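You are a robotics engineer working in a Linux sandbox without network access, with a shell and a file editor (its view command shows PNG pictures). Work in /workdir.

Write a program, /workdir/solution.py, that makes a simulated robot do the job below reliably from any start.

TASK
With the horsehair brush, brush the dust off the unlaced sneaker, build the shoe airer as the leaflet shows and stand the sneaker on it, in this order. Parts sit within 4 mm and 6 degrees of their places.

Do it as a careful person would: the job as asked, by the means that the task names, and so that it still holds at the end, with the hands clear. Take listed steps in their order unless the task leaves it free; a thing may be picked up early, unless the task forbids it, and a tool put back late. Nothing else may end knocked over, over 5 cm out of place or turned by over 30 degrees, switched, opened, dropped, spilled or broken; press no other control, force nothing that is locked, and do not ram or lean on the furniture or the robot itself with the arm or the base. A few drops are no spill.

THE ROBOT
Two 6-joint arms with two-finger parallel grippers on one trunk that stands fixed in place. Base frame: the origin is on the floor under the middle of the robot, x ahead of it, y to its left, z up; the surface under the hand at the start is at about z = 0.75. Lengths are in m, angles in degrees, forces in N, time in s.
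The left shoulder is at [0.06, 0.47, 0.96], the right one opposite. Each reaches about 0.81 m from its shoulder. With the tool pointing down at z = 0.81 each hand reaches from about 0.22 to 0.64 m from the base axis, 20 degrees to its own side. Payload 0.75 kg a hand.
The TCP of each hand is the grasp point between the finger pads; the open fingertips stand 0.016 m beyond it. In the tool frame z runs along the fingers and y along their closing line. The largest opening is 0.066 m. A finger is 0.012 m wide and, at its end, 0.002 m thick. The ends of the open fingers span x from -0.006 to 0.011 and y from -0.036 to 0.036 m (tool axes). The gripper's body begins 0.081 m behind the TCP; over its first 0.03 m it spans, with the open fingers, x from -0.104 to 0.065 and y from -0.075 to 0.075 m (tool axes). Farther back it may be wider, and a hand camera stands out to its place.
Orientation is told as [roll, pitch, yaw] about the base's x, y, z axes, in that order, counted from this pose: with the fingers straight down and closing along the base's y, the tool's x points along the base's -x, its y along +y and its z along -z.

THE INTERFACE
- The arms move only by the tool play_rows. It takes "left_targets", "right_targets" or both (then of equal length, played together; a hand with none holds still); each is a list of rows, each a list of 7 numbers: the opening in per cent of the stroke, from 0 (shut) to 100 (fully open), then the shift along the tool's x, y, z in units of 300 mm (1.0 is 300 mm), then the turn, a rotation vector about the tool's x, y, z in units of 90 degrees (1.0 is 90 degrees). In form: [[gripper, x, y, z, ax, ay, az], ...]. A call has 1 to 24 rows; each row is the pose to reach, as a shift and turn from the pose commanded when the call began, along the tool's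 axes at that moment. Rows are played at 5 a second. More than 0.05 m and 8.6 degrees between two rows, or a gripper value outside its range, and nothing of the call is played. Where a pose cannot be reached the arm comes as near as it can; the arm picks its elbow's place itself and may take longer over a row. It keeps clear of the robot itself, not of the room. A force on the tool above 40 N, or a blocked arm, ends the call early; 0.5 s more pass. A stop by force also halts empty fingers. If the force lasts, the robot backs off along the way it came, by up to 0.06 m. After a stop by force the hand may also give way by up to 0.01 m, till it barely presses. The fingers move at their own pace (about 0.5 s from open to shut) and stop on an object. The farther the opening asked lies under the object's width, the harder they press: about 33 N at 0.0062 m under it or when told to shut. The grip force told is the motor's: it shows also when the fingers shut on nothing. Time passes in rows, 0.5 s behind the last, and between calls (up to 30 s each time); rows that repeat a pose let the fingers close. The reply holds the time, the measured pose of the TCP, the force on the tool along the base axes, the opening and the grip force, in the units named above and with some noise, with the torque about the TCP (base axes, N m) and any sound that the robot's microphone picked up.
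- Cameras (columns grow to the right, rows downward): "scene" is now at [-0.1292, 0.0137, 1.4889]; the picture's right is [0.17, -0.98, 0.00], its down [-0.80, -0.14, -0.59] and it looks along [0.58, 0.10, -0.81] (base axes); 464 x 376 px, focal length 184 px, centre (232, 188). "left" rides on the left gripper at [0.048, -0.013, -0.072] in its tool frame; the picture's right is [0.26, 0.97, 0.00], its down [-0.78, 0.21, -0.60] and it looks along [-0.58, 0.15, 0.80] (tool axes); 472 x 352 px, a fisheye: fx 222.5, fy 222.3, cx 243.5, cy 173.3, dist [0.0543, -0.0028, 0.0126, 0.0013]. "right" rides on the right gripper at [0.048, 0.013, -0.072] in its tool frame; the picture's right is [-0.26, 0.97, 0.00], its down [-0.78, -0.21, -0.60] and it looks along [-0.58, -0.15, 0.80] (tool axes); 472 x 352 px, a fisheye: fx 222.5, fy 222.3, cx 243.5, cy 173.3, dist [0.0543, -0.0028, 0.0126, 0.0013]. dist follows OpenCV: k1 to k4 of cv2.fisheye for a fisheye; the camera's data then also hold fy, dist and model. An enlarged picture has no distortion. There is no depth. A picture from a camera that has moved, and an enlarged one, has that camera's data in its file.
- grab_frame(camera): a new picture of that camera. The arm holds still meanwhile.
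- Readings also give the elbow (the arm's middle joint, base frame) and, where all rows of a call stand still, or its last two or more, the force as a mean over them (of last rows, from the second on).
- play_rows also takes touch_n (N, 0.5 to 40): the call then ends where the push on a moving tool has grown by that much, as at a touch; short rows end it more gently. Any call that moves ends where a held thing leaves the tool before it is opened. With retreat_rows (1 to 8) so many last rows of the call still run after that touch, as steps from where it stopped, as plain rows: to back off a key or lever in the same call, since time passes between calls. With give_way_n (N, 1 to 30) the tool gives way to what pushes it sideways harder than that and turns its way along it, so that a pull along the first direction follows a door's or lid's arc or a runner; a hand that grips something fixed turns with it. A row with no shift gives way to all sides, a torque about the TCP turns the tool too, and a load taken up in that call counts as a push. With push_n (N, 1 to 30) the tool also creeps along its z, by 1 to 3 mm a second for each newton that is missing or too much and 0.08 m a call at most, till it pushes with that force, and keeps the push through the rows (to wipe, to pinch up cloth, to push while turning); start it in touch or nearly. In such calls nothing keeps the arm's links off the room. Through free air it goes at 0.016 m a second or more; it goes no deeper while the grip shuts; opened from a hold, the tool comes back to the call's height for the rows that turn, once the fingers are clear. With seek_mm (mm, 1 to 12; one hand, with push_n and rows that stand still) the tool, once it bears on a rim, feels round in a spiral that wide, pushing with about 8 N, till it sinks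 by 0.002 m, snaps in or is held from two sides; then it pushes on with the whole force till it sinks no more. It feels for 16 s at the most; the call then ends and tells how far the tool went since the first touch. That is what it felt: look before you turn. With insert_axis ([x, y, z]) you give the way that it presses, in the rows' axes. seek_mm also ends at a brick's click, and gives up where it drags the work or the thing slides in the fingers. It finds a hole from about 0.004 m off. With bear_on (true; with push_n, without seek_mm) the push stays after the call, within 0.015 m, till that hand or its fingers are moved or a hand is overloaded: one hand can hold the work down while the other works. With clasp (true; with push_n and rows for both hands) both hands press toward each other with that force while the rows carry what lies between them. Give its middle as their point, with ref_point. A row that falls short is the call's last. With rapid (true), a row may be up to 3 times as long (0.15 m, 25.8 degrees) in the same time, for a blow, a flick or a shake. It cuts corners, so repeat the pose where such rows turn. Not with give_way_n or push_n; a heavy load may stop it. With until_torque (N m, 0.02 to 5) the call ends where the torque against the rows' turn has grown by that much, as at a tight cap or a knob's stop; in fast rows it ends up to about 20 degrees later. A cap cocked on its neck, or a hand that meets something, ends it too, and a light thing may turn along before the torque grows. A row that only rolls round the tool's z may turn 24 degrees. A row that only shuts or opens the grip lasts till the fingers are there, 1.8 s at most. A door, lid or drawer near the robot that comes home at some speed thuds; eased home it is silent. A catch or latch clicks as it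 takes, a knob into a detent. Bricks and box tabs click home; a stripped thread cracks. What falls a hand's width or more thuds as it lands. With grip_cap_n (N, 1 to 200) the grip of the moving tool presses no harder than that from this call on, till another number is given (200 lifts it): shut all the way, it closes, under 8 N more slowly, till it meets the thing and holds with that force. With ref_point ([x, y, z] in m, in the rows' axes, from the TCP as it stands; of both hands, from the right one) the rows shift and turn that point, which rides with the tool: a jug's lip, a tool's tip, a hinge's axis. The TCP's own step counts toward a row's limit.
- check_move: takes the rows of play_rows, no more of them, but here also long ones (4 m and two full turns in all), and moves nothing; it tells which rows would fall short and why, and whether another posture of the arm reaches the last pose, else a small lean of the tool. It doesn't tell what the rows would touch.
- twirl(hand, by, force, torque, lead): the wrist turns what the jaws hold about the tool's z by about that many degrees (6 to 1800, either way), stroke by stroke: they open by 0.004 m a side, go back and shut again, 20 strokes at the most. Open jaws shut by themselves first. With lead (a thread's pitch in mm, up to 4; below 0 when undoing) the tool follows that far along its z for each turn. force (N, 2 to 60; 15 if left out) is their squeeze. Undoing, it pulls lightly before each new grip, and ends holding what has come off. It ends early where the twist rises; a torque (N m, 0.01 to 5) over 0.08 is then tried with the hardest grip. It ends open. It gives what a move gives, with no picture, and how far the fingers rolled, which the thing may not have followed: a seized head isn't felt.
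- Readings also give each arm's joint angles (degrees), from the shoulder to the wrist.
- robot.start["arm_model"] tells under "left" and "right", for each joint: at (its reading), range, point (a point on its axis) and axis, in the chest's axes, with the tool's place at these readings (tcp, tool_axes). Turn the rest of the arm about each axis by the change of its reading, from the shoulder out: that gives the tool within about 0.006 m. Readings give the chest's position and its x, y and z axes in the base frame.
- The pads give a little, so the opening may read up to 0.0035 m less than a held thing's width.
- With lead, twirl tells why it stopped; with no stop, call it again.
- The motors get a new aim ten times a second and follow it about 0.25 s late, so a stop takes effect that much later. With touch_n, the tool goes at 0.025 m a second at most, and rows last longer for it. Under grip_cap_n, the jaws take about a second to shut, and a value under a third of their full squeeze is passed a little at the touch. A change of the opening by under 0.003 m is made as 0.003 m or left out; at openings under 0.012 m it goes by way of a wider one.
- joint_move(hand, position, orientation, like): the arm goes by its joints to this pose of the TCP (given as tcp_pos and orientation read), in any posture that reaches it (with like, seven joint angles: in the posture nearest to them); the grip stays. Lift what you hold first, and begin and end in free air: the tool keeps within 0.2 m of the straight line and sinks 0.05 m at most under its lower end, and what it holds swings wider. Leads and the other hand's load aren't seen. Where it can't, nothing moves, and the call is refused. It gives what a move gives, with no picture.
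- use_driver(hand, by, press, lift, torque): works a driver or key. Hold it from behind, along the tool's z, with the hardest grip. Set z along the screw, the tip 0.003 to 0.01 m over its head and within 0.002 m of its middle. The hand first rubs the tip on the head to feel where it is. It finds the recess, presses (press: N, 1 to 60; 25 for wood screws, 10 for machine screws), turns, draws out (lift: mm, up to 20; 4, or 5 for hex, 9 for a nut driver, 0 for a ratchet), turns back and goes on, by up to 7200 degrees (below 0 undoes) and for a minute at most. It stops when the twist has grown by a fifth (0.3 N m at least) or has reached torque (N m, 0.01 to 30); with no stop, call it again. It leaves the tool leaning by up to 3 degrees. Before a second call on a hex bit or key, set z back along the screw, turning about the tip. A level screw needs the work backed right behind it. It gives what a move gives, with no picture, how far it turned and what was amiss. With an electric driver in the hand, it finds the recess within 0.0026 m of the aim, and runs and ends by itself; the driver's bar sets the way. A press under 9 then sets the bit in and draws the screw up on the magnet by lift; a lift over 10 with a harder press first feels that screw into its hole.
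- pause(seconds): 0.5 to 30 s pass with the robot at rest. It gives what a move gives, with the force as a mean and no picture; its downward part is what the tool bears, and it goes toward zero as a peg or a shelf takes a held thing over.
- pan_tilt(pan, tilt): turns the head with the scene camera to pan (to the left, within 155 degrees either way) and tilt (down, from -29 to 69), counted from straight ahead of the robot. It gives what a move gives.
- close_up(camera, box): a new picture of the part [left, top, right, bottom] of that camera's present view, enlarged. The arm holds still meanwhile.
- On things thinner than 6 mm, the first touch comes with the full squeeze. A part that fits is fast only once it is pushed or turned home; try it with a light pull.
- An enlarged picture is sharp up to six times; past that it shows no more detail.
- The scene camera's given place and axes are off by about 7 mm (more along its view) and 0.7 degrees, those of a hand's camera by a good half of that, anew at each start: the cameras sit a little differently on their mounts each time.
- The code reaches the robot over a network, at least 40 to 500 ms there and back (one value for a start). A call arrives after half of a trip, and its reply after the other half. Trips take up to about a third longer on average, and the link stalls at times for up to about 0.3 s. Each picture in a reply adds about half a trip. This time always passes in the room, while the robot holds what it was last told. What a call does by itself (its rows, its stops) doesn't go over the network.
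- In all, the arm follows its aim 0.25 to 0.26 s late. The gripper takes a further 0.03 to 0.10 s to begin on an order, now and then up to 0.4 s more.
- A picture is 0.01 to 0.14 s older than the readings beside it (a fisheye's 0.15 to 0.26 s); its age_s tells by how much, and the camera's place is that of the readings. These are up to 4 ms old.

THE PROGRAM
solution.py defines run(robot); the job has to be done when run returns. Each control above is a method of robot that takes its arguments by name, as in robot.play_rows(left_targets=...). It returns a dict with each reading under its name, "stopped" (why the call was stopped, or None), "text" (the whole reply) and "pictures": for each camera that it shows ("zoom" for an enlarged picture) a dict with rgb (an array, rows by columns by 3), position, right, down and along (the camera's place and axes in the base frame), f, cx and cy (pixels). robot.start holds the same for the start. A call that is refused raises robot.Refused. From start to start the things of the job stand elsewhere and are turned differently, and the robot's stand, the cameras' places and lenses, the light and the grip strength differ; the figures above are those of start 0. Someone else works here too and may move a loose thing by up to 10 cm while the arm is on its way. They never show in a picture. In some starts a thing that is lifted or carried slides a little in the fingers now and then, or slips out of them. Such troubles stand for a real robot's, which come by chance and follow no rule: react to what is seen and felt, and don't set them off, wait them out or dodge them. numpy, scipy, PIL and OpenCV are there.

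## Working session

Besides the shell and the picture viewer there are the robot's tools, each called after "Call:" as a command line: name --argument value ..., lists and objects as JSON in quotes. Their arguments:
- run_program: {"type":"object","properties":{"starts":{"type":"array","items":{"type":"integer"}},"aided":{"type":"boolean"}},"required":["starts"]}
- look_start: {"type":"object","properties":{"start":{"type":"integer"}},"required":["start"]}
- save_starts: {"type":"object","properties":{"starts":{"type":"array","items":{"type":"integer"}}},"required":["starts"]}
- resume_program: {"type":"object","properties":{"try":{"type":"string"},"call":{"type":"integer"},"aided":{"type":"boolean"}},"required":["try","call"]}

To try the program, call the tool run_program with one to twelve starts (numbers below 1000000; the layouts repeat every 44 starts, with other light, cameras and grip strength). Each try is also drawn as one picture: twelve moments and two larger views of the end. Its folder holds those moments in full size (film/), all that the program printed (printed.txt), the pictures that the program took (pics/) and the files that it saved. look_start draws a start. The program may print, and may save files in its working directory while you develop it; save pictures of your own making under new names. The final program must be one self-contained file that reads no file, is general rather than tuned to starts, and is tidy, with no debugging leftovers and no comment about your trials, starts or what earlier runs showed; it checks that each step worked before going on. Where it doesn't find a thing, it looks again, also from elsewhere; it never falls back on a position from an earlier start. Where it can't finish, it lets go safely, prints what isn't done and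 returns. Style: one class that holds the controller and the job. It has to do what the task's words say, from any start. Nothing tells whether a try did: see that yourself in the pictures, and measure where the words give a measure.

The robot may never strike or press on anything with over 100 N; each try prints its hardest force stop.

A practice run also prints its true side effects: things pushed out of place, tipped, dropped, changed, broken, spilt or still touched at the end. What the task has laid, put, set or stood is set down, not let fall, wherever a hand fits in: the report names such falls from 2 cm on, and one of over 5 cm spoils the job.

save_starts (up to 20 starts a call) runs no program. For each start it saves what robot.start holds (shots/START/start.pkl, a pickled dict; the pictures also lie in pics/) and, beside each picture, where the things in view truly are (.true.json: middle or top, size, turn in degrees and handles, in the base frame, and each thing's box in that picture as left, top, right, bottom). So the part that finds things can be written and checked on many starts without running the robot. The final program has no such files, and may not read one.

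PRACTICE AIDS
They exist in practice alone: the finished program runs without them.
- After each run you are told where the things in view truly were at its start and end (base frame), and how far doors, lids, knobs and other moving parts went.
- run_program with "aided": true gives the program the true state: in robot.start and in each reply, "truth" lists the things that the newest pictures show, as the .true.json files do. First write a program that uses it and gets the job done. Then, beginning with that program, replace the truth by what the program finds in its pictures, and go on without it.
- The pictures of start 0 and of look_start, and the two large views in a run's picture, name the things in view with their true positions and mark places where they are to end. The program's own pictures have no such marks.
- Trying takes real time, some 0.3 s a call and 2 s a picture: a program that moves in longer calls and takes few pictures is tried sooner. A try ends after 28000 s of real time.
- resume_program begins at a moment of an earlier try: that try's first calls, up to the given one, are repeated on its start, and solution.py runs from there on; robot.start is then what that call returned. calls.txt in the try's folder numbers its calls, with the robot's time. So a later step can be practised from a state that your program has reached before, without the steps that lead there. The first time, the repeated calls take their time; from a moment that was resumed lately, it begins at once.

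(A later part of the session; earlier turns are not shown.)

```bash
cd /workdir && cat src/a_head.py src/b_shapes.py src/c_parts.py
```

```text
"""Brush the dust off the unlaced sneaker, build the shoe airer, stand the sneaker on it.

The arms' readings are some millimetres and degrees off, so every grasp and every placing is
measured: shape models of the things are fitted to the edges in the scene camera's and the hand
cameras' pictures. The joints have friction, so the hands are brought to a pose by a servo on the
joint readings. Lengths are in metres, poses are 4 x 4 matrices.
"""
import itertools
import math
from types import SimpleNamespace as Record

import cv2
import numpy as np
from scipy import ndimage
from scipy.spatial.transform import Rotation

MM = 0.001
DEG = math.pi / 180


# ---------------------------------------------------------------- poses and frames

def turn(vector):
    """Rotation matrix of a rotation vector."""
    return cv2.Rodrigues(np.asarray(vector, float))[0]


def turn_of(matrix):
    """Rotation vector of a rotation matrix or a pose."""
    return Rotation.from_matrix(matrix[:3, :3]).as_rotvec()


def pose(place=(0, 0, 0), axes=None):
    result = np.eye(4)
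    result[:3, 3] = place
    if axes is not None:
        result[:3, :3] = axes
    return result


def shift(x=0.0, y=0.0, z=0.0):
    return pose((x, y, z))


def spin(x=0.0, y=0.0, z=0.0):
    """A turn about x, then y, then z, in degrees."""
    return pose(axes=turn((0, 0, z * DEG)) @ turn((0, y * DEG, 0)) @ turn((x * DEG, 0, 0)))


def inverse(a):
    return pose(-a[:3, :3].T @ a[:3, 3], a[:3, :3].T)


def apply(a, points):
    return np.asarray(points, float) @ a[:3, :3].T + a[:3, 3]


def gap(a, b):
    """Shift and turn, along the common axes, that lead from pose a to pose b."""
    return np.r_[b[:3, 3] - a[:3, 3], turn_of(b[:3, :3] @ a[:3, :3].T)]


def moved(a, step):
    return pose(a[:3, 3] + step[:3], turn(step[3:]) @ a[:3, :3])


def nearest_axes(rows):
    """The rotation matrix nearest to three axes."""
    left, _, right = np.linalg.svd(np.array(rows, float).T)
    return left @ right


def yaw_of(a):
    return math.atan2(a[1, 0], a[0, 0]) / DEG


def norm(vectors):
    return np.linalg.norm(vectors, axis=-1)


def unit(vectors):
    return vectors / (norm(vectors)[..., None] + 1e-12)


def frame(at=None, parent=None, shape=None, **more):
    """A node in the tree of frames: a thing, a tool or a camera. It equals only itself."""
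    return Record(key=object(), at=np.eye(4) if at is None else at, parent=parent, shape=shape, **more)


def make_thing(name, *shapes, **more):
    """A loose thing: a frame with its first shape, on which its other shapes hang."""
    thing = frame(None, None, shapes[0], name=name, **more)
    thing.parts = [thing] + [frame(None, thing, shape) for shape in shapes[1:]]
    return thing


def world(node):
    return node.at if node.parent is None else world(node.parent) @ node.at


def hangs_on(node, other):
    return node is not None and (node is other or hangs_on(node.parent, other))


def attach(node, parent):
    """Hang a frame on another parent and leave it where it is."""
    at = world(node)
    node.parent, node.at = parent, at if parent is None else inverse(world(parent)) @ at


def spread(shifts, turns):
    """Doubt about a pose along its own axes, from millimetres and degrees."""
    return np.diag(np.r_[np.broadcast_to(shifts, 3) * MM, np.broadcast_to(turns, 3) * DEG])


# ---------------------------------------------------------------- shapes

BEECH, PINE, SLATE, WALNUT = (220, 176, 118), (180, 152, 108), (75, 71, 62), (88, 60, 40)


def block(x, y, z):
    """The 8 corners of a box, from its ranges in millimetres."""
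    return np.array(list(itertools.product(x, y, z)), float) * MM


def wedge(low, high):
    """The 8 corners of a block between two level rectangles, each (x range, y range, z) in mm."""
    return np.array([(end[0][i], end[1][j], end[2]) for i in (0, 1) for j in (0, 1)
                     for end in (low, high)], float) * MM


def loft(low, high):
    """Blocks between two rings, each a list of stations (x, right y, left y, z) in mm."""
    rings = np.array([low, high], float) * MM
    return [np.array([ring[k + i, [0, 1 + j, 3]] for i in (0, 1) for j in (0, 1) for ring in rings])
            for k in range(len(low) - 1)]


def reach_into(planes, points):
    """How far points lie outside the nearest block (negative: inside)."""
    return (np.einsum('mfk,nk->nmf', planes[..., :3], points) - planes[..., 3]).max(2).min(1)


def make_shape(blocks, colour=None, pitch=8 * MM):
    """A union of convex blocks: their faces, and points along its edges."""
    corners = np.array(blocks)
    cube = corners.reshape(-1, 2, 2, 2, 3)
    planes = []
    for axis, end in itertools.product((1, 2, 3), (0, 1)):
        face = cube.take(end, axis)
        normal = unit(np.cross(face[:, 1, 1] - face[:, 0, 0], face[:, 1, 0] - face[:, 0, 1]))
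        middle = face.mean((1, 2))
        normal *= np.sign(((middle - corners.mean(1)) * normal).sum(1))[:, None]
        planes.append(np.c_[normal, (normal * middle).sum(1)])
    planes, points, tangents = np.stack(planes, 1), [], []
    for axis in (1, 2, 3):
        for a, b in zip(cube.take(0, axis).reshape(-1, 3), cube.take(1, axis).reshape(-1, 3)):
            count = round(norm(b - a) / pitch)
            points += [a + (b - a) * (k + 0.5) / count for k in range(count)]
            tangents += [unit(b - a)] * count
    points, tangents = np.array(points), np.array(tangents)
    across = unit(np.cross(tangents, (0.31, 0.52, 0.83)))
    filled = sum(reach_into(planes, points + 0.1 * MM * (
        math.cos(a) * across + math.sin(a) * np.cross(tangents, across))) < 0
        for a in np.arange(12) * math.pi / 6)
    keep = np.flatnonzero(filled % 6)
    keep = keep[np.sort(np.unique(np.round(points[keep] / MM, 1), axis=0, return_index=True)[1])]
    corners = corners.reshape(-1, 3)
    return Record(planes=planes, points=points[keep], tangents=tangents[keep], pitch=pitch,
                  corners=corners, bounds=np.stack([corners.min(0), corners.max(0)]), colour=colour)


def distance(a, b, enough):
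    """How far two things are apart (negative: they overlap), but no more than is enough."""
    between = inverse(world(a)) @ world(b)
    for one, other, at in ((a, b, between), (b, a, inverse(between))):
        low, high = one.shape.bounds + np.array([[-1], [1]]) * max(enough, 0)
        corners = apply(at, other.shape.corners)
        if (corners.max(0) < low).any() or (corners.min(0) > high).any():
            break
        points = apply(at, other.shape.points)
        near = points[((points > low) & (points < high)).all(1)]
        if len(near):
            enough = min(enough, reach_into(one.shape.planes, near).min())
    return enough


def overlap(a, b):
    """Whether the core of one thing lies in another."""
    core = 0.7 * a.shape.points + 0.3 * a.shape.corners.mean(0)
    return reach_into(b.shape.planes, apply(inverse(world(b)) @ world(a), core[::3])).min() < 0


def misplaced(thing, goal):
    """How far a thing's corners are from where they should be, along each of the goal's axes."""
    corners = thing.shape.corners
    return np.abs(apply(inverse(goal) @ world(thing), corners) - corners).max(0)


def foot_blocks():
    blocks = [block((-75, 75), (-135, 135), (0, 4))]
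    for x, s in itertools.product((-58, 58), (-1, 1)):
        blocks += [block((x + s * 4.7, x + s * 8.5), (-130, 130), (4, 18)),
                   block((x - 4.7, x + 4.7), (s * 125.9, s * 130), (4, 18))]
    return blocks + [block((-49.5, 49.5), (s * 129.3, s * 132.7), (4, 12.4)) for s in (-1, 1)]


def side_blocks():
    """A side stands along y with its low end at +y: seven teeth with six notches between them."""
    cuts = [124.8] + [y + s * 8.25 for y, _ in NOTCHES for s in (1, -1)] + [-124.8]
    blocks = []
    for k, (high, low) in enumerate(zip(cuts, cuts[1:])):
        corners = block((-4, 4), (low, high), (0, NOTCHES[k // 2][1] if k % 2 else 1))
        if k % 2 == 0:
            corners[1::2, 2] = 60.5 * MM - 0.138 * corners[1::2, 1]
        blocks.append(corners)
    return blocks


def sneaker_shapes():
    """Sole, upper, collar with tongue, eyelets and the dark inside; the toe points along x."""
    tread, welt, waist, top = np.array([
        [(-134, -10, 11, 6), (-127, -24, 25, 4), (-110, -36, 37, 1), (-86, -39, 40, 1),
         (-55, -40, 38, 1), (-20, -43, 38, 2), (15, -49, 47, 1), (50, -53, 54, 1),
         (80, -48, 52, 3), (107, -32, 41, 7), (122, -14, 28, 12), (131, -2, 13, 15)],
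        [(-132, -8, 8, 30), (-125, -23, 23, 31), (-110, -34, 35, 31), (-86, -37, 38, 30),
         (-55, -37, 36, 30), (-20, -40, 36, 27), (15, -47, 44, 22), (50, -50, 51, 19),
         (80, -45, 49, 21), (106, -31, 42, 25), (122, -15, 28, 28), (130, 0, 13, 29)],
        [(-133, -9, 9, 60), (-126, -23, 22, 60), (-110, -35, 33, 60), (-86, -40, 37, 58),
         (-55, -44, 39, 54), (-20, -48, 42, 55), (15, -49, 46, 51), (50, -49, 49, 46),
         (80, -42, 47, 44), (105, -28, 36, 41), (118, -11, 24, 39), (126, 0, 14, 37)],
        [(-132, -7, 7, 87), (-124, -18, 18, 90), (-108, -28, 29, 82), (-86, -34, 34, 74),
         (-55, -39, 38, 80), (-20, -40, 39, 99), (15, -35, 33, 81), (50, -22, 21, 69),
         (78, -17, 19, 62), (101, -11, 16, 58), (114, -3, 12, 50), (123, 2, 8, 44)]])
    collar = loft([(-127, 0, 10, 92), (-120, 0, 23, 88), (-108, 18, 33, 80), (-87, 28, 39, 75),
                   (-55, 33, 40, 80), (-32, 36, 39, 93), (-18, 37, 40, 99)],
                  [(-127, 0, 11, 103), (-113, 0, 23, 105), (-106, 17, 32, 93), (-85, 25, 39, 81),
                   (-58, 30, 43, 88), (-37, 31, 44, 105), (-19, 33, 42, 109)])
    tongue = loft([(-26, -29, 33, 98), (-20, -30, 30, 105)], [(-42, -25, 25, 124), (-40, -23, 24, 123)])
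    eyelets = [block((x - 3.2, x + 3.2), (s * y - 2.6, s * y + 2.6), (z - 2, z + 2.5)) for s in (1, -1)
               for x, y, z in ((51, 22, 67), (35, 29, 72), (18, 34, 78), (3, 38, 86), (-13, 41, 96))]
    inside = loft(*(top[1:6] * (1, 0.8, 0.8, 1) + (0, 0, 0, z) for z in (-3, 2)))
    return [make_shape(blocks, colour, 2.5 * MM) for blocks, colour in (
        (loft(tread, welt), (230, 215, 192)),
        (loft(welt, waist) + loft(waist, top), (195, 184, 158)),
        (collar + [b * (1, -1, 1) for b in collar] + tongue, (93, 97, 100)),
        (eyelets, (40, 40, 42)), (inside, (32, 35, 38)))]


NOTCHES = [(110 - 44 * k, 34.3 + 6.07 * k) for k in range(6)]  # y and floor height on a side, mm
SLOT_X, SLOT_FLOOR = 58 * MM, 4 * MM
BOARD_THICKNESS = 6 * MM

FOOT = make_shape(foot_blocks(), SLATE, 3 * MM)
SIDE = make_shape(side_blocks(), BEECH, 2 * MM)
SLAT = make_shape([block((-72, 72), (-7.5, 7.5), (0, 15))], BEECH, 2 * MM)
HEEL_STOP = make_shape([block((-72, 72), (-7.5, 7.5), (0, 42))], WALNUT, 2 * MM)
BOARD = make_shape([block((-117.5, 117.5), (-405, 405), (-6, 0))], PINE, 5 * MM)
CLEATS = make_shape([block((x + s * 5.2, x + s * 12.4), (y - 11.7, y + 11.7), (0, 12))
                     for x in (-50, 50) for y in (205, 345) for s in (-1, 1)], BEECH, 2 * MM)
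BRUSH = [make_shape([block((-53, 53), (-19, 19), (23.5, 42))], (190, 123, 52), 3 * MM),
         make_shape([block((-51.5, 51.5), (-17, 17), (0, 23.5))], (48, 30, 18), 3 * MM)]
SNEAKER = sneaker_shapes()
# Room that the hands keep out of, seen from the board: the leaflet and the other shoe care things.
KEEP_OUT = make_shape([wedge(((-100, 100), (-840, -413), -6), ((80, 100), (-840, -413), 262)),
                       block((155, 400), (-358, -202), (-6, 145)),
                       block((132, 160), (-330, -226), (-6, 105)),
                       block((135, 600), (-900, -530), (-6, 250)),
                       block((480, 700), (-530, 500), (-6, 250))], pitch=15 * MM)
PLATFORM = make_shape([block((-300, 178), (-600, 600), (770, 842))], pitch=20 * MM)
TABLE = make_shape([block((-200, 1200), (-1000, 1000), (700, 750))], (148, 99, 74), 0.2)

FINGERS = [make_shape([wedge(((-0.9, 9.4), (0.3 * s, 1.4 * s), 17.9), ((-18, 19), (4.8 * s, 23.9 * s), -32)),
                       wedge(((-18, 19), (4.8 * s, 23.9 * s), -32), ((-26.4, 22), (7.3 * s, 20 * s), -55))],
                      (45, 45, 45), 1.5 * MM) for s in (1, -1)]
KNUCKLES = [make_shape([wedge(((-8, 22), (5 * s, 24 * s), -33), ((-20, 30), (6 * s, 27 * s), -48)),
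                        block((-20, 30), (6 * s, 27 * s), (-82, -48))]) for s in (1, -1)]
PALM = make_shape([block((-30, 30), (-75, 75), (-112, -74)),
                   block((-104, -30), (-25, 25), (-135, -83)),
                   block((-32, 32), (-32, 32), (-225, -112))])
CAMERA_POD = make_shape([block((30, 65), (-24, 24), (-92, -66))])
FOREARM = make_shape([block((-20, 130), (-40, 40), (-35, 35)),
                      block((130, 330), (-25, 25), (-25, 25))], pitch=20 * MM)
```

```bash
cd /workdir && cat src/d_fit.py src/e_arm.py src/f_kinds.py
```

```text
# ---------------------------------------------------------------- pictures and model fitting

HUES = np.float32([[0.5, 3, 1.5], [0.5, -3, 1.5], [0.5, 0, -3]])  # weighs hue over brightness


def make_view(picture, camera, own=()):
    """A picture with its lens, its camera's frame, its gradients and things only it shows."""
    rgb = np.asarray(picture['rgb'], np.float32)
    soft = cv2.GaussianBlur(rgb, (0, 0), 0.7)
    return Record(camera=camera, own=list(own), rgb=rgb, f=picture['f'], dist=picture.get('dist'),
                  focal=np.array([picture['f'], picture.get('fy', picture['f'])]),
                  centre=np.array([picture['cx'], picture['cy']]) - 0.5,
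                  slopes=[cv2.Sobel(soft, -1, k, 1 - k, ksize=3, scale=1 / 8) for k in (1, 0)],
                  level=cv2.GaussianBlur(rgb.mean(2), (0, 0), 2) + 25)


def camera_pose(picture):
    return pose(picture['position'], nearest_axes([picture[k] for k in ('right', 'down', 'along')]))


def project(view, points):
    """Pixels of points in the base frame, and whether the picture covers them."""
    local = apply(inverse(world(view.camera)), points)
    radius = norm(local[..., :2]) + 1e-12
    angle = np.arctan2(radius, local[..., 2])
    if view.dist is None:
        out = np.tan(np.minimum(angle, 1.3))
    else:
        out = angle * np.polyval([*view.dist[::-1], 1], np.minimum(angle, 1.3) ** 2)
    pixels = local[..., :2] * (out / radius)[..., None] * view.focal + view.centre
    size = np.array(view.rgb.shape[1::-1])
    return pixels, (angle < 1.08) & ((pixels > 2) & (pixels < size - 3)).all(-1)


def sample(image, pixels):
    return cv2.remap(image, pixels.astype(np.float32), None, cv2.INTER_LINEAR,
                     borderMode=cv2.BORDER_REPLICATE)


def cast(origin, rays, things):
    """Distance, index of the thing and face normal where each ray first meets a thing."""
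    depth, index = np.full(len(rays), np.inf), np.full(len(rays), -1)
    normals = np.zeros((len(rays), 3))
    for k, thing in enumerate(things):
        at, planes = world(thing), thing.shape.planes
        start, ways = apply(inverse(at), origin), rays @ at[:3, :3]
        ends = (thing.shape.bounds - start)[:, None] / (ways + 1e-12)
        near = np.flatnonzero(ends.min(0).max(1) < np.minimum(ends.max(0).min(1), depth))
        rate = (ways[near] @ planes[..., :3].reshape(-1, 3).T).reshape(len(near), len(planes), 6)
        rate[rate == 0] = 1e-12
        length = (planes[..., 3] - planes[..., :3] @ start) / rate
        entry = np.where(rate < 0, length, -np.inf)
        first = entry.max(2)
        leave = np.where(rate > 0, length, np.inf).min(2)
        first[(first > leave) | (first < 0)] = np.inf
        rows, best = np.arange(len(near)), first.argmin(1)
        face = planes[best, entry[rows, best].argmax(1), :3]
        hit = first[rows, best] < depth[near]
        depth[near[hit]], index[near[hit]] = first[rows, best][hit], k
        normals[near[hit]] = face[hit] @ at[:3, :3].T
    return depth, index, normals


def tones(things, index, normals):
    """The colours to expect where rays have met things; not a number where that isn't known."""
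    colours = np.array([thing.shape.colour or (np.nan,) * 3 for thing in things] + [(np.nan,) * 3])
    return colours[index] * (0.7 + 0.3 * normals[..., 2:])


def visible_edges(view, things, wanted):
    """The edge points of the wanted things that a view shows, with the contrast to expect."""
    eye, things = world(view.camera)[:3, 3], things + view.own
    ranks = np.array([wanted.index(thing) if thing in wanted else -1 for thing in things] + [-1])
    found = [np.zeros((0, 7))]
    for thing, rank in zip(things, ranks):
        if rank >= 0:
            at, shape = world(thing), thing.shape
            points, tangents = apply(at, shape.points), shape.tangents @ at[:3, :3].T
            spacing = shape.pitch * view.f * norm(np.cross(unit(points - eye), tangents))
            share = np.minimum(1, spacing / norm(points - eye) / 5)
            keep = project(view, points)[1] & (np.arange(len(points)) * 0.618034 % 1 < share)
            found.append(np.c_[points, tangents, np.full(len(points), rank)][keep])
    points, tangents, owner = np.split(np.vstack(found), [3, 6], axis=1)
    owner = owner[:, 0].astype(int)
    away = norm(points - eye)
    aside = unit(np.cross(points - eye, tangents)) * (away / view.f)[:, None]
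    depth, index, normals = (a.reshape(2, len(points), *a.shape[1:]) for a in cast(
        eye, unit(np.vstack([points - 1.3 * aside, points + 1.3 * aside]) - eye), things))
    tone = tones(things, index, normals)
    flat = (index[0] == index[1]) & ((normals[0] * normals[1]).sum(1) > 0.9)
    side, rows = (ranks[index[1]] == owner).astype(int), np.arange(len(points))
    keep = (depth.min(0) > away * (1 - 6 / view.f) - MM) & (ranks[index[side, rows]] == owner) & ~flat
    contrast = (tone[1] - tone[0]) / (tone.mean((0, 2))[:, None] + 25)
    # A shadow can turn a somewhat brighter ground into a darker one: there only the hue counts.
    ratio, grey = tone[side, rows].sum(1) / tone[1 - side, rows].sum(1), unit(tone.sum(0))
    shaded = (index[0] != index[1]) & (normals[1 - side, rows, 2] > 0.98) & (abs(ratio - 0.75) < 0.25)
    contrast = np.nan_to_num(contrast - grey * (shaded * (contrast * grey).sum(1))[:, None])
    return Record(points=points[keep], tangents=tangents[keep], aside=aside[keep],
                  owner=owner[keep], contrast=contrast[keep], side=side[keep],
                  tone=tone[side, rows][keep])


def edge_peaks(view, pixels, normals, contrast, span):
    """Offsets and strengths of the four best colour steps across each model edge."""
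    offsets = np.arange(-span, span + 1.0)
    line = pixels[:, None] + offsets[:, None] * normals[:, None]
    along = normals[:, None, ::-1] * (1, -1)
    slope = sum(sample(image, line + k * along) * normals[:, axis, None, None]
                for axis, image in enumerate(view.slopes) for k in (-1.5, 0, 1.5)) / 3
    signed = (norm(contrast) > 0.2)[:, None]
    answer = np.where(signed, (slope * unit(contrast)[:, None]).sum(2), norm(slope))
    before, here, after = answer[:, :-2], answer[:, 1:-1], answer[:, 2:]
    strength = np.maximum(here, 0) / sample(view.level, line)[:, 1:-1]
    strength *= (here >= before) & (here > after)
    place = offsets[1:-1] + (after - before) / (2 * np.maximum(2 * here - before - after, 1e-6))
    best = np.argsort(-strength * np.exp(-(offsets[1:-1] / span) ** 2), axis=1)[:, :4]
    strength = np.take_along_axis(strength, best, 1)
    expected = np.where(signed, 0.03 + 0.04 * norm(contrast)[:, None], 0.06)
    return (np.take_along_axis(place, best, 1).clip(-span, span),
            strength ** 2 / (strength ** 2 + expected ** 2), signed[:, 0])


def linearise(views, things, wanted, free, doubt):
    """Edge offsets in all views, and how they change with the free frames' parameters."""
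    parts = []
    for view in views:
        edges = visible_edges(view, things, wanted)
        if not len(edges.points):
            continue
        pixels = project(view, edges.points)[0]
        rate = np.stack([project(view, edges.points + 1e-5 * axis)[0] - pixels
                         for axis in np.eye(3)], 2) / 1e-5
        normals = unit(np.einsum('nik,nk->ni', rate, edges.tangents))[:, ::-1] * (1, -1)
        pull = np.einsum('ni,nik->nk', normals, rate)
        sign = np.sign((pull * edges.aside).sum(1))[:, None]
        normals, pull = normals * sign, pull * sign
        columns = []
        for node, scale in free:
            at = world(node)
            moves = np.array([hangs_on(thing, node) for thing in wanted], float)[edges.owner]
            moves -= hangs_on(view.camera, node)
            lever = np.cross(edges.points - at[:3, 3], pull)
            columns.append(np.c_[pull @ at[:3, :3], lever @ at[:3, :3]] @ scale * moves[:, None])
        slope = np.hstack(columns)
        span = int(np.clip(2.5 * doubt * np.percentile(norm(slope), 90), 5, 60))
        parts.append((slope, *edge_peaks(view, pixels, normals, edges.contrast, span), edges.owner))
    return [np.concatenate(column) for column in zip(*parts)]


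def fit(views, things, wanted, free, tries=1):
    """Move the free frames, each given as (frame, spread), till the models meet the pictures.

    Several guesses are drawn from the spreads and annealed side by side. The result tells for
    each wanted thing how many clear edge points it should show and how many of them were met, and
    what doubt is left.
    """
    homes = [node.at for node, _ in free]
    cuts = np.cumsum([scale.shape[1] for _, scale in free])
    state, identity = np.zeros(cuts[-1]), np.eye(cuts[-1])
    result = Record(met=np.zeros(len(wanted)), count=np.zeros(len(wanted)), support=0)
    for doubt, count in ((1.0, tries), (0.1, 1), (0.0, 1)):
        measured = linearise(views, things, wanted, free, doubt)
        if not measured:
            return result
        slope, places, strengths, signed, owner = measured
        weight = np.where(signed, 0.3, 0.15)
        steps = np.random.default_rng(0).normal(size=(count, len(state)))
        steps[0] = 0
        widest = np.clip(doubt * np.median(norm(slope)) * (0.3 if count > 1 else 0.7), 1.2, 8)
        for width in np.geomspace(widest, 0.8, 10 if doubt else 5):
            errors = places - (steps @ slope.T)[..., None]
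            belief = strengths * np.exp(-0.5 * (errors / width) ** 2)
            total = belief.sum(2) + 0.1
            normal = (slope.T * (weight * (1 - 0.1 / total))[:, None]) @ slope / width ** 2
            force = (weight * (belief * errors).sum(2) / total) @ slope / width ** 2
            steps += np.linalg.solve(normal + identity, (force - state - steps)[..., None])[..., 0]
        scores = np.log(total / 0.1) @ weight - 0.5 * norm(state + steps) ** 2
        best = scores.argmax()
        state += steps[best]
        for (node, scale), home, part in zip(free, homes, np.split(state, cuts[:-1])):
            node.at = home @ moved(np.eye(4), scale @ part)
    met = (strengths * (np.abs(errors[best]) < 1.3)).max(1) > 0.3
    result.met, result.count = (np.bincount(owner, a, len(wanted)) for a in (met & signed, signed))
    rates = slope[:, :2].T ** 2 * signed
    spare = 2 * rates.max()
    result.support = ((rates @ met + spare) / (rates.sum(1) + spare + 1e-9)).min()
    left = np.linalg.inv(normal[best] + identity)
    result.doubt = [scale @ left[end - scale.shape[1]:end, end - scale.shape[1]:end] @ scale.T
                    for (_, scale), end in zip(free, cuts)]
    return result


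def search(view, things, thing, extent, grain, yaws, count):
    """The likeliest poses of a thing that stands within an extent of where it is put, with scores.

    The picture is mapped onto level planes. There the colours and the steps in colour that the
    model should show at its edges are compared, for each place and each turn.
    """
    home, eye = thing.at, world(view.camera)[:3, 3]
    centre, size = home[:3, 3], np.round(np.array(extent) / grain).astype(int)
    border = round((norm(thing.shape.corners).max() + 0.04) / grain)
    cells = np.stack(np.meshgrid(*(np.arange(-n - border, n + border + 1) for n in size), [0],
                                 indexing='ij'), -1)[:, :, 0] * grain
    soft = cv2.GaussianBlur(view.rgb, (0, 0), 0.5 * grain * view.f / norm(centre - eye))
    levels = centre + np.arange(0.008, 0.14, 0.016)[:, None] * (0, 0, 1)
    planes = [np.log(sample(soft, project(view, level + cells)[0]) + 25) for level in levels]
    rays = unit(levels[0] + cells[::7, ::7].reshape(-1, 3) - eye)
    expected = np.log(tones(things, *cast(eye, rays, things)[1:]) + 25)
    light = np.nanmedian(planes[0][::7, ::7].reshape(-1, 3) - expected, axis=0)
    scores = np.zeros((len(yaws), *2 * size + 1), np.float32)
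    for score, yaw in zip(scores, yaws):
        thing.at = pose(centre, spin(z=yaw)[:3, :3] @ home[:3, :3])
        edges = visible_edges(view, things, thing.parts)
        for k in np.linspace(0, len(edges.side) - 1, 80 if len(edges.side) else 0).astype(int):
            level = np.abs(levels[:, 2] - edges.points[k, 2]).argmin()
            rays = edges.points[k] + np.outer((0, 1), edges.aside[k]) - eye
            spot, beside = (eye - centre + rays * (levels[level] - eye)[2] / rays[:, 2:])[:, :2] / grain
            starts = np.round(spot + border + np.outer((-1.5, 1.5), unit(beside - spot))).astype(int)
            seen = [planes[level][a:a + len(score), b:b + score.shape[1]] for a, b in starts]
            weights = np.float32(edges.contrast[k] / (0.04 + 0.3 * norm(edges.contrast[k]) ** 2))
            wrong = (seen[edges.side[k]] - np.float32(light + np.log(edges.tone[k] + 25))) @ HUES
            score += np.clip((seen[1] - seen[0]) @ weights, -0.5, 1) + np.maximum(1 - norm(wrong), -0.5)
    thing.at, places = home, []
    for _ in range(count):
        k, row, column = np.unravel_index(scores.argmax(), scores.shape)
        x, y = (np.array([row, column]) - size) * grain
        places.append((scores.max() / 160, pose(centre + (x, y, 0), spin(z=yaws[k])[:3, :3] @ home[:3, :3])))
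        near = np.abs(np.sin((np.array(yaws) - yaws[k]) * DEG)) < 0.4
        scores[near, max(row - 8, 0):row + 9, max(column - 8, 0):column + 9] = -np.inf
    return places


# ---------------------------------------------------------------- arms

JOINTS = [0, 1, 3, 4, 5, 6]  # the model's third joint is fixed
DOWN = spin(y=180)
STROKE = 66 * MM
REACH = 0.597  # shoulder to wrist, short of a straight elbow
FRICTION = np.array([0.12, 0.72, 0.36, 0.15, 0.22, 0.12]) * DEG  # how far a joint trails its aim
SAG = np.array([0, 3.2, 1.0, 0, 0, 0]) * DEG  # per metre of lever
# What the readings may be off by: joint offsets, bending per metre of lever, a part that changes
# with the posture, and the place of the base.
ERRORS = np.r_[np.array([1, 1, 1, 2, 2, 2]) * DEG, [1.5 * DEG] * 6,
               [1.2 * MM] * 3, [0.35 * DEG] * 3, [8 * MM] * 3]
PASSING = slice(12, 18)


def reading(reply, name):
    return pose(reply[name + '_tcp_pos']) @ spin(*reply[name + '_orientation']) @ DOWN


def make_arm(start, name):
    """An arm's joint axes from the robot's own description, its body and its state."""
    model = start['arm_model'][name]
    chest = pose(start['chest position'], np.array(start['chest axes']).T)
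    rows = {key: np.array(model[key], float)[JOINTS] for key in ('at', 'range', 'point', 'axis')}
    tool, home = frame(reading(start, name)), rows['at'] * DEG
    mount = inverse(tool.at) @ camera_pose(start['pictures'][name])
    arm = Record(name=name, home=home, limits=rows['range'] * DEG,
                 home_tool=chest @ pose(model['tcp'], nearest_axes(model['tool_axes'])),
                 points=apply(chest, rows['point']), axes=unit(rows['axis'] @ chest[:3, :3].T),
                 tool=tool, mount=mount, camera=frame(mount, tool), pod=frame(None, tool, CAMERA_POD),
                 fingers=[frame(None, tool, shape) for shape in FINGERS], forearm=frame(shape=FOREARM),
                 joints=home, aim=home, trail=np.zeros(6),
                 errors=np.zeros(len(ERRORS)), doubt=np.diag(ERRORS ** 2),
                 opening=STROKE, width=STROKE, held=None, hold=frame(None, tool))
    arm.body = arm.fingers + [frame(None, *pair) for pair in zip(arm.fingers, KNUCKLES)]
    arm.body += [frame(None, tool, PALM), arm.forearm]
    return arm


def forward(arm, joints):
    """The tool's pose as the motors tell it, its Jacobian and the places of the joints."""
    axes, place, points, ways = np.eye(3), np.zeros(3), [], []
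    for point, axis, angle in zip(arm.points, arm.axes, joints - arm.home):
        points.append(axes @ point + place)
        ways.append(axes @ axis)
        axes = axes @ turn(axis * angle)
        place = points[-1] - axes @ point
    tool, points, ways = pose(place, axes) @ arm.home_tool, np.array(points), np.array(ways)
    return tool, np.vstack([np.cross(ways, tool[:3, 3] - points).T, ways.T]), points


def error_rates(jacobian):
    """How the tool's pose changes with each of the ERRORS."""
    return np.hstack([jacobian, jacobian * jacobian[2], np.eye(6), np.eye(6, 3)])


def true_forward(arm, joints):
    """The same with the errors that the pictures have shown."""
    tool, jacobian, points = forward(arm, joints + arm.errors[:6])
    return moved(tool, error_rates(jacobian)[:, 6:] @ arm.errors[6:]), jacobian, points


def solve(model, arm, target, joints):
    """Joint angles near the given ones at which a model of the arm meets the target, or None."""
    for _ in range(20):
        tool, jacobian, _ = model(arm, joints)
        error = gap(tool, target)
        if np.abs(error).max() < 2e-5:
            return joints
        step = np.linalg.solve(jacobian.T @ jacobian + 1e-6 * np.eye(6), jacobian.T @ error)
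        joints = joints + step * min(1, 0.5 / np.abs(step).max())
    return None


def wrist_of(arm, tool):
    """Where the wrist is, seen from the shoulder."""
    return apply(tool @ inverse(arm.home_tool), arm.points[4]) - arm.points[1]


def stretch(arm, tool):
    """How far the wrist is from the shoulder; the readings' errors shift it a little."""
    return norm(wrist_of(arm, tool) - arm.errors[-3:])


def joints_for(arm, target):
    """The elbow-up posture for a pose of the tool, or None if it is out of reach."""
    if not 0.2 < stretch(arm, target) < REACH + 3 * MM:
        return None
    joints = arm.home.copy()
    then, now = (complex(*wrist_of(arm, tool)[:2]) for tool in (arm.home_tool, target))
    joints[0] += np.angle(now / then) * arm.axes[0, 2]
    tool, jacobian, _ = forward(arm, joints)
    joints[5] += turn_of(target @ inverse(tool)) @ jacobian[3:, 5]
    joints = solve(true_forward, arm, target, joints)
    if joints is None:
        return None
    joints = (joints + math.pi) % math.tau - math.pi
    inside = np.minimum(joints - arm.limits[:, 0], arm.limits[:, 1] - joints).min() > 5 * DEG
    return joints if inside and joints[4] > 12 * DEG else None


def drawn_in(arm, target):
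    """The pose moved level toward the shoulder, as far as it lies out of reach."""
    wrist = wrist_of(arm, target) - arm.errors[-3:]
    excess = norm(wrist[:2]) - math.sqrt(max(REACH ** 2 - wrist[2] ** 2, 0.05))
    return shift(*-max(excess, 0) * unit(wrist[:2])) @ target


def path_through(arm, joints, corners, pace):
    """Postures, a row apart, along straight lines through poses; None if one is out of reach."""
    path = [joints]
    for corner in corners:
        first, last = path[-1], joints_for(arm, corner)
        if last is None:
            return None
        start = true_forward(arm, first)[0]
        step, swing = gap(start, corner), np.abs(last - first).max()
        count = math.ceil(max(norm(step[:3]) / pace, norm(step[3:]) / 0.08, swing / 0.08, 1))
        for share in np.arange(1, count) / count:
            target, guess = moved(start, step * share), first + (last - first) * share
            if swing > math.pi / 2:
                target[:3, :3] = true_forward(arm, guess)[0][:3, :3]
            path.append(solve(true_forward, arm, drawn_in(arm, target), guess))
            if path[-1] is None or np.abs(path[-1] - path[-2]).max() > 0.3:
                return None
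        path.append(last)
    return path[1:]


def set_body(arm, joints, width):
    """Put the arm's frames in a posture."""
    arm.tool.at, jacobian, points = true_forward(arm, joints)
    for finger, side in zip(arm.fingers, (1, -1)):
        finger.at = shift(y=side * width / 2)
    back, across = unit(points[2] - points[4]), jacobian[3:, 2]
    arm.forearm.at = pose(points[4], nearest_axes([back, across, np.cross(back, across)]))


def set_joints(arm, told):
    """Follow a reading of the tool's pose; what was learned about the last posture fades."""
    joints = solve(forward, arm, told, arm.joints)
    keep = np.ones(len(ERRORS))
    keep[PASSING] = math.exp(-norm(joints - arm.joints) / 0.6 - 0.01)
    arm.errors *= keep
    arm.doubt = arm.doubt * np.outer(keep, keep) + np.diag(ERRORS ** 2 * (1 - keep ** 2))
    arm.joints = joints
    set_body(arm, joints, arm.width)


def tool_rates(arm):
    """The error rates along the tool's own axes."""
    tool, jacobian, _ = true_forward(arm, arm.joints)
    return np.kron(np.eye(2), tool[:3, :3].T) @ error_rates(jacobian)


def learn(arm, doubt_left):
    """Kalman update of the arm's errors, after a fit has moved its tool frame."""
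    step = gap(np.eye(4), inverse(true_forward(arm, arm.joints)[0]) @ arm.tool.at)
    rates = tool_rates(arm)
    before = rates @ arm.doubt @ rates.T
    gain = arm.doubt @ rates.T @ np.linalg.inv(before)
    arm.errors += gain @ step
    arm.doubt -= gain @ (before - doubt_left) @ gain.T


def lead(arm, joints, trail):
    """How far the motors' aim has to be ahead of the joints, for friction and weight."""
    return FRICTION * trail + SAG * forward(arm, joints)[1][2]


# ---------------------------------------------------------------- how the things are found and held

TABLE_TOP, BOARD_TOP = 0.75, 0.756
FINGERTIP = shift(4.2 * MM, 0, 17.9 * MM)


def grasps_along(site, offsets, tilts):
    """Tool poses, each with a cost, that close across a site's x axis with the fingertips at it."""
    return [(abs(offset) / 40 + (tilt / 25) ** 2,
             site @ shift(offset * MM, 0, 5 * MM * math.sin(abs(tilt) * DEG)) @ spin(y=tilt)
             @ spin(z=flip) @ DOWN @ inverse(FINGERTIP))
            for offset, tilt, flip in itertools.product(offsets, tilts, (0, 180))]


# ground: the height it stands at; sharpness: the share of its edges that a good fit meets; grain
# and yaws: the steps of a search; width and gape: the fingers' opening on it and round it.
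FIXTURE_KIND = dict(ground=BOARD_TOP, sharpness=0.9, grain=4 * MM, yaws=range(-45, 46, 5))
SIDE_KIND = dict(ground=BOARD_TOP, sharpness=0.85, grain=3 * MM, yaws=range(0, 360, 4),
                 width=8 * MM, gape=26 * MM, turns=[0],
                 grasps=grasps_along(shift(z=34 * MM) @ spin(z=90), (-15, 0), range(-30, 31, 10)))
SLAT_KIND = dict(ground=BOARD_TOP, sharpness=0.92, grain=2 * MM, yaws=range(0, 180, 4),
                 width=15 * MM, gape=27 * MM, turns=[0, 180],
                 grasps=grasps_along(shift(z=3.5 * MM), (-26, -13, 0, 13, 26), range(-40, 41, 10)))
HEEL_STOP_KIND = dict(SLAT_KIND, sharpness=0.85, gape=30 * MM,
                      grasps=grasps_along(shift(z=20 * MM), (-26, -13, 0, 13, 26), range(-40, 41, 10)))
BRUSH_KIND = dict(ground=TABLE_TOP, sharpness=0.8, grain=3 * MM, yaws=range(0, 180, 8),
                  width=39 * MM, gape=58 * MM, turns=[0, 180],
                  grasps=grasps_along(shift(z=21 * MM), (-15, 0, 15), range(-40, 41, 10)))
SNEAKER_KIND = dict(ground=TABLE_TOP, sharpness=0.68, grain=4 * MM, yaws=range(0, 360, 8))
```

```bash
cd /workdir && cat src/g_control.py src/h_see.py src/i_handle.py
```

```text
# ---------------------------------------------------------------- the controller and the job

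PARKED = {'left': shift(0.28, 0.66, 1.08) @ spin(z=40) @ DOWN,
          'right': shift(0.33, -0.55, 1.13) @ spin(z=-40) @ DOWN}
ON_TABLE = spread([3, 3, 0], [0, 0, 2])
HEAD_DOUBT = spread([4, 4, 10], 0.45)


class ShoeCare:
    """The controller and the job. A step that goes wrong raises RuntimeError."""

    def __init__(self, robot):
        self.robot = robot
        self.arms = [make_arm(robot.start, name) for name in ('left', 'right')]
        self.head = frame()
        self.board = make_thing('board', BOARD, CLEATS, **FIXTURE_KIND)
        self.foot = make_thing('foot', FOOT, **FIXTURE_KIND)
        self.sides = [make_thing('side', SIDE, **SIDE_KIND) for _ in range(2)]
        self.heel_stop = make_thing('heel stop', HEEL_STOP, **HEEL_STOP_KIND)
        self.slats = [make_thing('slat', SLAT, **SLAT_KIND) for _ in range(5)]
        self.brush = make_thing('brush', *BRUSH, **BRUSH_KIND)
        self.sneaker = make_thing('sneaker', *SNEAKER, **SNEAKER_KIND)
        self.table = frame(shape=TABLE)
        self.room = [self.table, frame(shape=PLATFORM)]
        self.known = []
        self.read(robot.start)

    # ------------------------------------------------------------ moving

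    def read(self, reply):
        for arm in self.arms:
            arm.width = reply[arm.name + '_gripper_width']
            arm.force = np.array(reply[arm.name + '_force'])
            arm.joints, before = np.array(reply[arm.name + '_joint angles'])[JOINTS] * DEG, arm.joints
            if norm(arm.joints - before) < 1:
                arm.joints = before
            set_joints(arm, reading(reply, arm.name))

    def drive(self, arm, path, rest=0, **options):
        """Play postures as rows, each with its lead. Tells whether the arm went all the way."""
        start, old_trail = arm.joints, arm.trail
        bias = arm.aim - start - lead(arm, start, old_trail)
        place, trail, aims = start, old_trail, []
        for joints in path:
            moves = np.abs(joints - place) > 0.04 * DEG
            place, trail = np.where(moves, joints, place), np.where(moves, np.sign(joints - place), trail)
            if not aims and np.abs(trail - old_trail).max() > 1:
                aims.append(start + bias + lead(arm, start, trail))
            aims.append(place + bias + lead(arm, place, trail))
        if not self.play(arm, aims + aims[-1:] * rest, **options):
            arm.trail = np.sign(arm.joints - start)
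            return False
        arm.trail = trail
        return True

    def play(self, arm, aims, **options):
        """Send the motors' aims as rows, and keep track of what is commanded."""
        for first in range(0, len(aims), 24):
            part, start = aims[first:first + 24], arm.joints
            back = inverse(forward(arm, arm.aim)[0])
            steps = [gap(np.eye(4), back @ forward(arm, aim)[0]) for aim in part]
            rows = [[100 * arm.opening / STROKE, *step[:3] / 0.3, *step[3:] / (90 * DEG)]
                    for step in steps]
            reply = self.robot.play_rows(**{arm.name + '_targets': np.array(rows).tolist()}, **options)
            self.read(reply)
            if reply['stopped']:
                arm.aim = arm.joints + lead(arm, arm.joints, np.sign(arm.joints - start))
                return False
            arm.aim = part[-1]
        return True

    def go(self, arm, *corners, pace=25 * MM, **options):
        """Take the tool along straight lines through poses."""
        path = path_through(arm, arm.joints, corners, pace)
        if path is None:
            raise RuntimeError('a pose is out of reach')
        return self.drive(arm, path, **options)

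    def grip(self, arm, opening, rows=3):
        arm.opening = opening
        self.play(arm, [arm.aim] * rows)

    def clearance(self, arm, joints, width, spared=(), enough=25 * MM):
        """The least gap between an arm, with what it holds, and all else. The fingers and their
        load may come near the spared things."""
        set_body(arm, joints, width)
        load = arm.held.parts if arm.held else []
        moving = arm.body + [arm.pod] + load
        for other in self.in_sight():
            if other not in moving:
                for part in moving:
                    if not (other in spared and part in arm.fingers + load):
                        enough = distance(part, other, enough)
        set_body(arm, arm.joints, arm.width)
        return enough

    def route(self, arm, target):
        """Postures that lead up, across and down to a pose, as low as is safe; or None."""
        start, width = arm.tool.at, max(arm.width, arm.opening)
        lowest, highest = sorted((start[2, 3], target[2, 3]))
        for level in np.arange(min(highest, lowest + 0.06), 1.2, 0.02):
            path = [arm.joints]
            corners = [drawn_in(arm, shift(z=max(level - end[2, 3], 0)) @ end) for end in (start, target)]
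            for corner, margin in zip(corners + [target], (-np.inf, 20 * MM, 2 * MM)):
                leg = path_through(arm, path[-1], [corner], 35 * MM)
                if leg is None or any(self.clearance(arm, joints, width) < margin
                                      for joints in leg + path[-1:]):
                    break
                path += leg
            else:
                return path[1:]
        return None

    def travel(self, arm, target):
        path = self.route(arm, target)
        if path is None:
            raise RuntimeError('no free way for the %s hand' % arm.name)
        if not self.drive(arm, path):
            raise RuntimeError('the %s hand was stopped on its way' % arm.name)

    def park(self, arm):
        """Take a hand out of the other one's way and out of the scene camera's view."""
        if norm(gap(arm.tool.at, PARKED[arm.name])[:3]) > 0.04:
            self.travel(arm, PARKED[arm.name])

    # ------------------------------------------------------------ looking

    def hand_view(self, arm):
        picture = self.robot.grab_frame(camera=arm.name)['pictures'][arm.name]
        set_joints(arm, camera_pose(picture) @ inverse(arm.mount))
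        return make_view(picture, arm.camera)

    def head_view(self, points):
        """The scene camera's enlarged picture of some points."""
        pixels = project(self.overview, points)[0]
        size = np.array(self.overview.rgb.shape[1::-1])
        half = size * np.clip((np.ptp(pixels, axis=0) / size).max(), 1 / 6, 0.99) / 2
        middle = np.clip((pixels.min(0) + pixels.max(0)) / 2, half, size - half)
        reply = self.robot.close_up(camera='scene', box=np.r_[middle - half, middle + half].tolist())
        return make_view(reply['pictures']['zoom'], self.head)

    def view_of(self, thing, margin=10 * MM):
        corners = apply(world(thing), thing.shape.corners)
        return self.head_view(np.vstack([corners + step for step in block((-1, 1), (-1, 1), [0]) / MM * margin]))

    def in_sight(self):
        return (self.room + [part for thing in self.known for part in thing.parts]
                + [part for arm in self.arms for part in arm.body])

    def measure(self, views, thing, loose, arm=None, tries=24, least=0.6):
        """Fit the loose frames, and an arm's tool, to the views. Tells how well the thing's edges
        were met, from 0 to 1; where that is too little, nothing changes and it tells 0."""
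        free = list(loose)
        if arm:
            rates = tool_rates(arm)
            free.append((arm.tool, np.linalg.cholesky(rates @ arm.doubt @ rates.T)))
        homes = [node.at for node, _ in free]
        wanted = [part for other in self.known for part in other.parts]
        result = fit(views, self.in_sight(), wanted, free, tries)
        own = [part in thing.parts for part in wanted]
        share = min(result.met[own].sum() / max(result.count[own].sum(), 20), result.support + 0.1)
        if share < least * thing.sharpness:
            for (node, _), home in zip(free, homes):
                node.at = home
            return 0
        if arm:
            learn(arm, result.doubt[-1])
        return share / thing.sharpness

    def calibrate_camera(self, arm):
        """Find how the hand's camera sits on its mount, from the fingers at two openings."""
        views = []
        for opening in (STROKE / 3, STROKE):
            self.grip(arm, opening, 5)
            views.append(self.hand_view(arm))
            for part in arm.body[:4]:
                views[-1].own.append(frame(inverse(arm.tool.at) @ world(part), arm.tool, part.shape))
        fingers = views[0].own[:2] + views[1].own[:2]
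        result = fit(views, [self.table], fingers, [(arm.camera, spread([2.5, 2.5, 5], 0.3))], 64)
        if result.met.sum() < 0.4 * result.count.sum():
            arm.camera.at = arm.mount
        return result

    def survey(self):
        """Find the board with the foot and the sides, and with them the scene camera's place."""
        self.read(self.robot.pan_tilt(pan=0, tilt=55))
        picture = self.robot.grab_frame(camera='scene')['pictures']['scene']
        self.head.at = camera_pose(picture)
        self.overview = make_view(picture, self.head)
        self.foot.at = shift(0.42, 0.05, BOARD_TOP)
        places = search(self.overview, [frame(shape=TABLE), frame(self.foot.at, None, BOARD), self.foot],
                        self.foot, (0.2, 0.35), 5 * MM, range(-12, 13, 4), 3)
        self.known = [self.board, self.foot] + self.sides
        for thing, x, y in zip(self.known[1:], (0, -0.05, 0.05), (0, 0.275, 0.275)):
            thing.parent, thing.at = self.board, shift(x, y)
        for _, self.board.at in places:
            views = [self.head_view(apply(self.board.at, block((-130, 130), (y - 160, y + 160), (0, 50))))
                     for y in (280, 0, -280)]
            loose = [(self.board, spread([8, 8, 0], [0, 0, 1])), (self.head, HEAD_DOUBT)]
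            loose += [(thing, spread([1, 1.5, 0], [0, 0, 0.3])) for thing in self.known[1:]]
            if self.measure(views, self.foot, loose, tries=64):
                self.room.append(frame(None, self.board, KEEP_OUT))
                return
        raise RuntimeError('the board with the foot was not found')

    def spot(self, view, group, centre, extent):
        """Search a view for like things that are not known; those found become known."""
        first = group[0]
        first.parent, first.at = None, shift(*centre[:2], first.ground)
        things, places = self.in_sight() + first.parts, []
        for score, first.at in search(view, things, first, extent, first.grain, first.yaws,
                                      3 + 2 * len(group)):
            if not any(overlap(first, other) for other in self.known):
                for scale, tries in ((2, 32), (1, 1)):
                    result = fit([view], things, first.parts, [(first, scale * ON_TABLE)], tries)
                share = result.met.sum() / max(result.count.sum(), 20) / first.sharpness
                if min(share, result.support / first.sharpness) > 0.75:
                    places.append((share + score, first.at))
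        missing = list(group)
        for _, at in sorted(places, key=lambda place: -place[0]):
            if missing:
                missing[0].parent, missing[0].at = None, at
                if not any(overlap(missing[0], other) for other in self.known):
                    self.known.append(missing.pop(0))
        return missing

    def find(self, group, centre, extent):
        """Find like things round a centre; failing that, round the places next to it."""
        self.known = [thing for thing in self.known if thing not in group]
        reach = np.array(extent) + np.abs(group[0].shape.corners).max()
        for step in ((0, 0), (0, 1), (0, -1), (1, 0), (-1, 0), (1, 1), (1, -1), (-1, 1), (-1, -1)):
            middle = np.r_[centre[:2] + 1.5 * np.array(step) * extent, TABLE_TOP]
            view = self.head_view(middle + block((-1, 1), (-1, 1), (0, 1)) / MM * (*reach, 0.03))
            group = self.spot(view, group, middle, extent)
            if not group:
                return
        raise RuntimeError('the %s was not found' % group[0].name)

    def find_all(self):
        board = world(self.board)
        self.find(self.slats, apply(board, (0.01, -0.26, 0)), (0.1, 0.13))
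        self.find([self.heel_stop], apply(board, (0.01, -0.32, 0)), (0.1, 0.1))
        self.find([self.brush], apply(board, (0.2, -0.1, 0)), (0.1, 0.12))
        self.find([self.sneaker], apply(board, (0.25, 0.15, 0)), (0.12, 0.16))

    def refresh(self, thing):
        """Measure a thing with the scene camera, and search for it if it has been moved."""
        if not self.measure([self.view_of(thing)], thing, [(thing, ON_TABLE)], least=0.75):
            self.find([thing], world(thing)[:3, 3], (0.12, 0.12))

    # ------------------------------------------------------------ planning

    def strain(self, arm, thing, at, grasp):
        """The cost of having a hand at a thing that stands at some pose; infinite if it can't."""
        tool = at @ grasp
        joints = joints_for(arm, tool)
        if joints is None or joints_for(arm, shift(z=0.03) @ tool) is None:
            return math.inf
        before, thing.at = thing.at, at if thing.parent is None else inverse(world(thing.parent)) @ at
        room = self.clearance(arm, joints, thing.gape, [self.table, self.board] + thing.parts, 15 * MM)
        thing.at = before
        if room < 2 * MM:
            return math.inf
        return 30 * MM / room + max(0, stretch(arm, tool) - 0.57) / 0.02 + abs(joints[5]) / 2

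    def plan(self, thing, start, goal, arms):
        """The cheapest way for one hand to take a thing from a pose to a goal:
        its cost, the arm, the grasp and the thing's turn in the goal."""
        best = (math.inf, None, None, None)
        for arm, (cost, grasp) in itertools.product(arms, sorted(thing.grasps, key=lambda g: g[0])):
            if cost + 4 < best[0]:
                cost += self.strain(arm, thing, start, grasp)
                for yaw in thing.turns:
                    if cost + 2 < best[0]:
                        total = cost + self.strain(arm, thing, goal @ spin(z=yaw), grasp)
                        total += norm(turn_of(goal @ spin(z=yaw) @ inverse(start))) / 3
                        best = min(best, (total, arm, grasp, spin(z=yaw)), key=lambda way: way[0])
        return best

    # ------------------------------------------------------------ handling

    def watch(self, arm, thing):
        """Measure a thing that a hand is about to take."""
        if not self.measure([self.hand_view(arm)], thing, [(thing, spread([2, 2, 1], [1, 1, 1.5]))], arm):
            raise RuntimeError('the %s is not where it was' % thing.name)

    def watch_load(self, arm):
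        """Measure how a thing sits in the fingers, and where the hand and the airer are."""
        thing = arm.held
        self.check_load(arm)
        views = [self.hand_view(arm), self.view_of(thing, 30 * MM)]
        loose = [(arm.hold, spread([3, 0.4, 2.5], [0.7, 3, 0.5])), (self.foot, spread([1, 1, 0], [0, 0, 0.4]))]
        if not self.measure(views, thing, loose, arm):
            raise RuntimeError('the %s has shifted in the fingers' % thing.name)

    def check_load(self, arm):
        if abs(arm.width - arm.held.width) > 5 * MM:
            raise RuntimeError('the %s is not in the fingers' % arm.held.name)

    def pick(self, arm, thing, grasp):
        depth = thing.shape.bounds[1, 2] - (grasp @ FINGERTIP)[2, 3]
        arm.opening = thing.gape
        self.travel(arm, drawn_in(arm, shift(z=depth + 0.03) @ world(thing) @ grasp))
        self.watch(arm, thing)
        self.go(arm, shift(z=depth + 0.008) @ world(thing) @ grasp, pace=10 * MM)
        self.watch(arm, thing)
        self.go(arm, world(thing) @ grasp, pace=5 * MM, touch_n=8)
        if norm(gap(arm.tool.at, world(thing) @ grasp)[:3]) > 6 * MM:
            raise RuntimeError('the fingers met something beside the %s' % thing.name)
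        self.grip(arm, 0, 2)
        arm.held, thing.parent, thing.at, arm.hold.at = thing, arm.hold, inverse(grasp), np.eye(4)
        self.check_load(arm)
        self.go(arm, drawn_in(arm, shift(z=0.03) @ arm.tool.at), pace=8 * MM)

    def put(self, arm, goal, mouth):
        """Lower the load onto a goal whose mouth is so high, and let go once it is down."""
        thing = arm.held

        def above(height):
            return shift(z=height) @ goal() @ inverse(arm.hold.at @ thing.at)

        self.travel(arm, drawn_in(arm, above(mouth + 0.025)))
        for _ in range(5):
            self.watch_load(arm)
            self.go(arm, above(mouth + 0.008), pace=8 * MM)
            self.watch_load(arm)
            log('  before', misplaced(thing, goal()) / MM, mmdeg(gap(goal(), world(thing))))
            self.go(arm, above(-2 * MM), pace=4 * MM, touch_n=8)
            self.watch_load(arm)
            log('  after', misplaced(thing, goal()) / MM, mmdeg(gap(goal(), world(thing))), arm.force)
            if misplaced(thing, goal())[2] < 4 * MM:
                return self.release(arm)
            self.go(arm, drawn_in(arm, shift(z=0.02) @ arm.tool.at), pace=8 * MM)
        raise RuntimeError('the %s does not go into its place' % thing.name)

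    def release(self, arm):
        thing, arm.held = arm.held, None
        attach(thing, None)
        self.grip(arm, thing.gape, 3)
        self.go(arm, drawn_in(arm, shift(z=0.045) @ arm.tool.at), pace=10 * MM)

    # ------------------------------------------------------------ the airer

    def slot(self, k):
        return world(self.foot) @ shift((2 * k - 1) * SLOT_X, 0, SLOT_FLOOR)

    def notch(self, k):
        """Where a bar lies in a pair of notches."""
        near, far = (apply(world(side), np.r_[0, NOTCHES[k]] * MM) for side in self.sides)
        return pose((near + far) / 2) @ spin(z=math.atan2(*(far - near)[1::-1]) / DEG)
```

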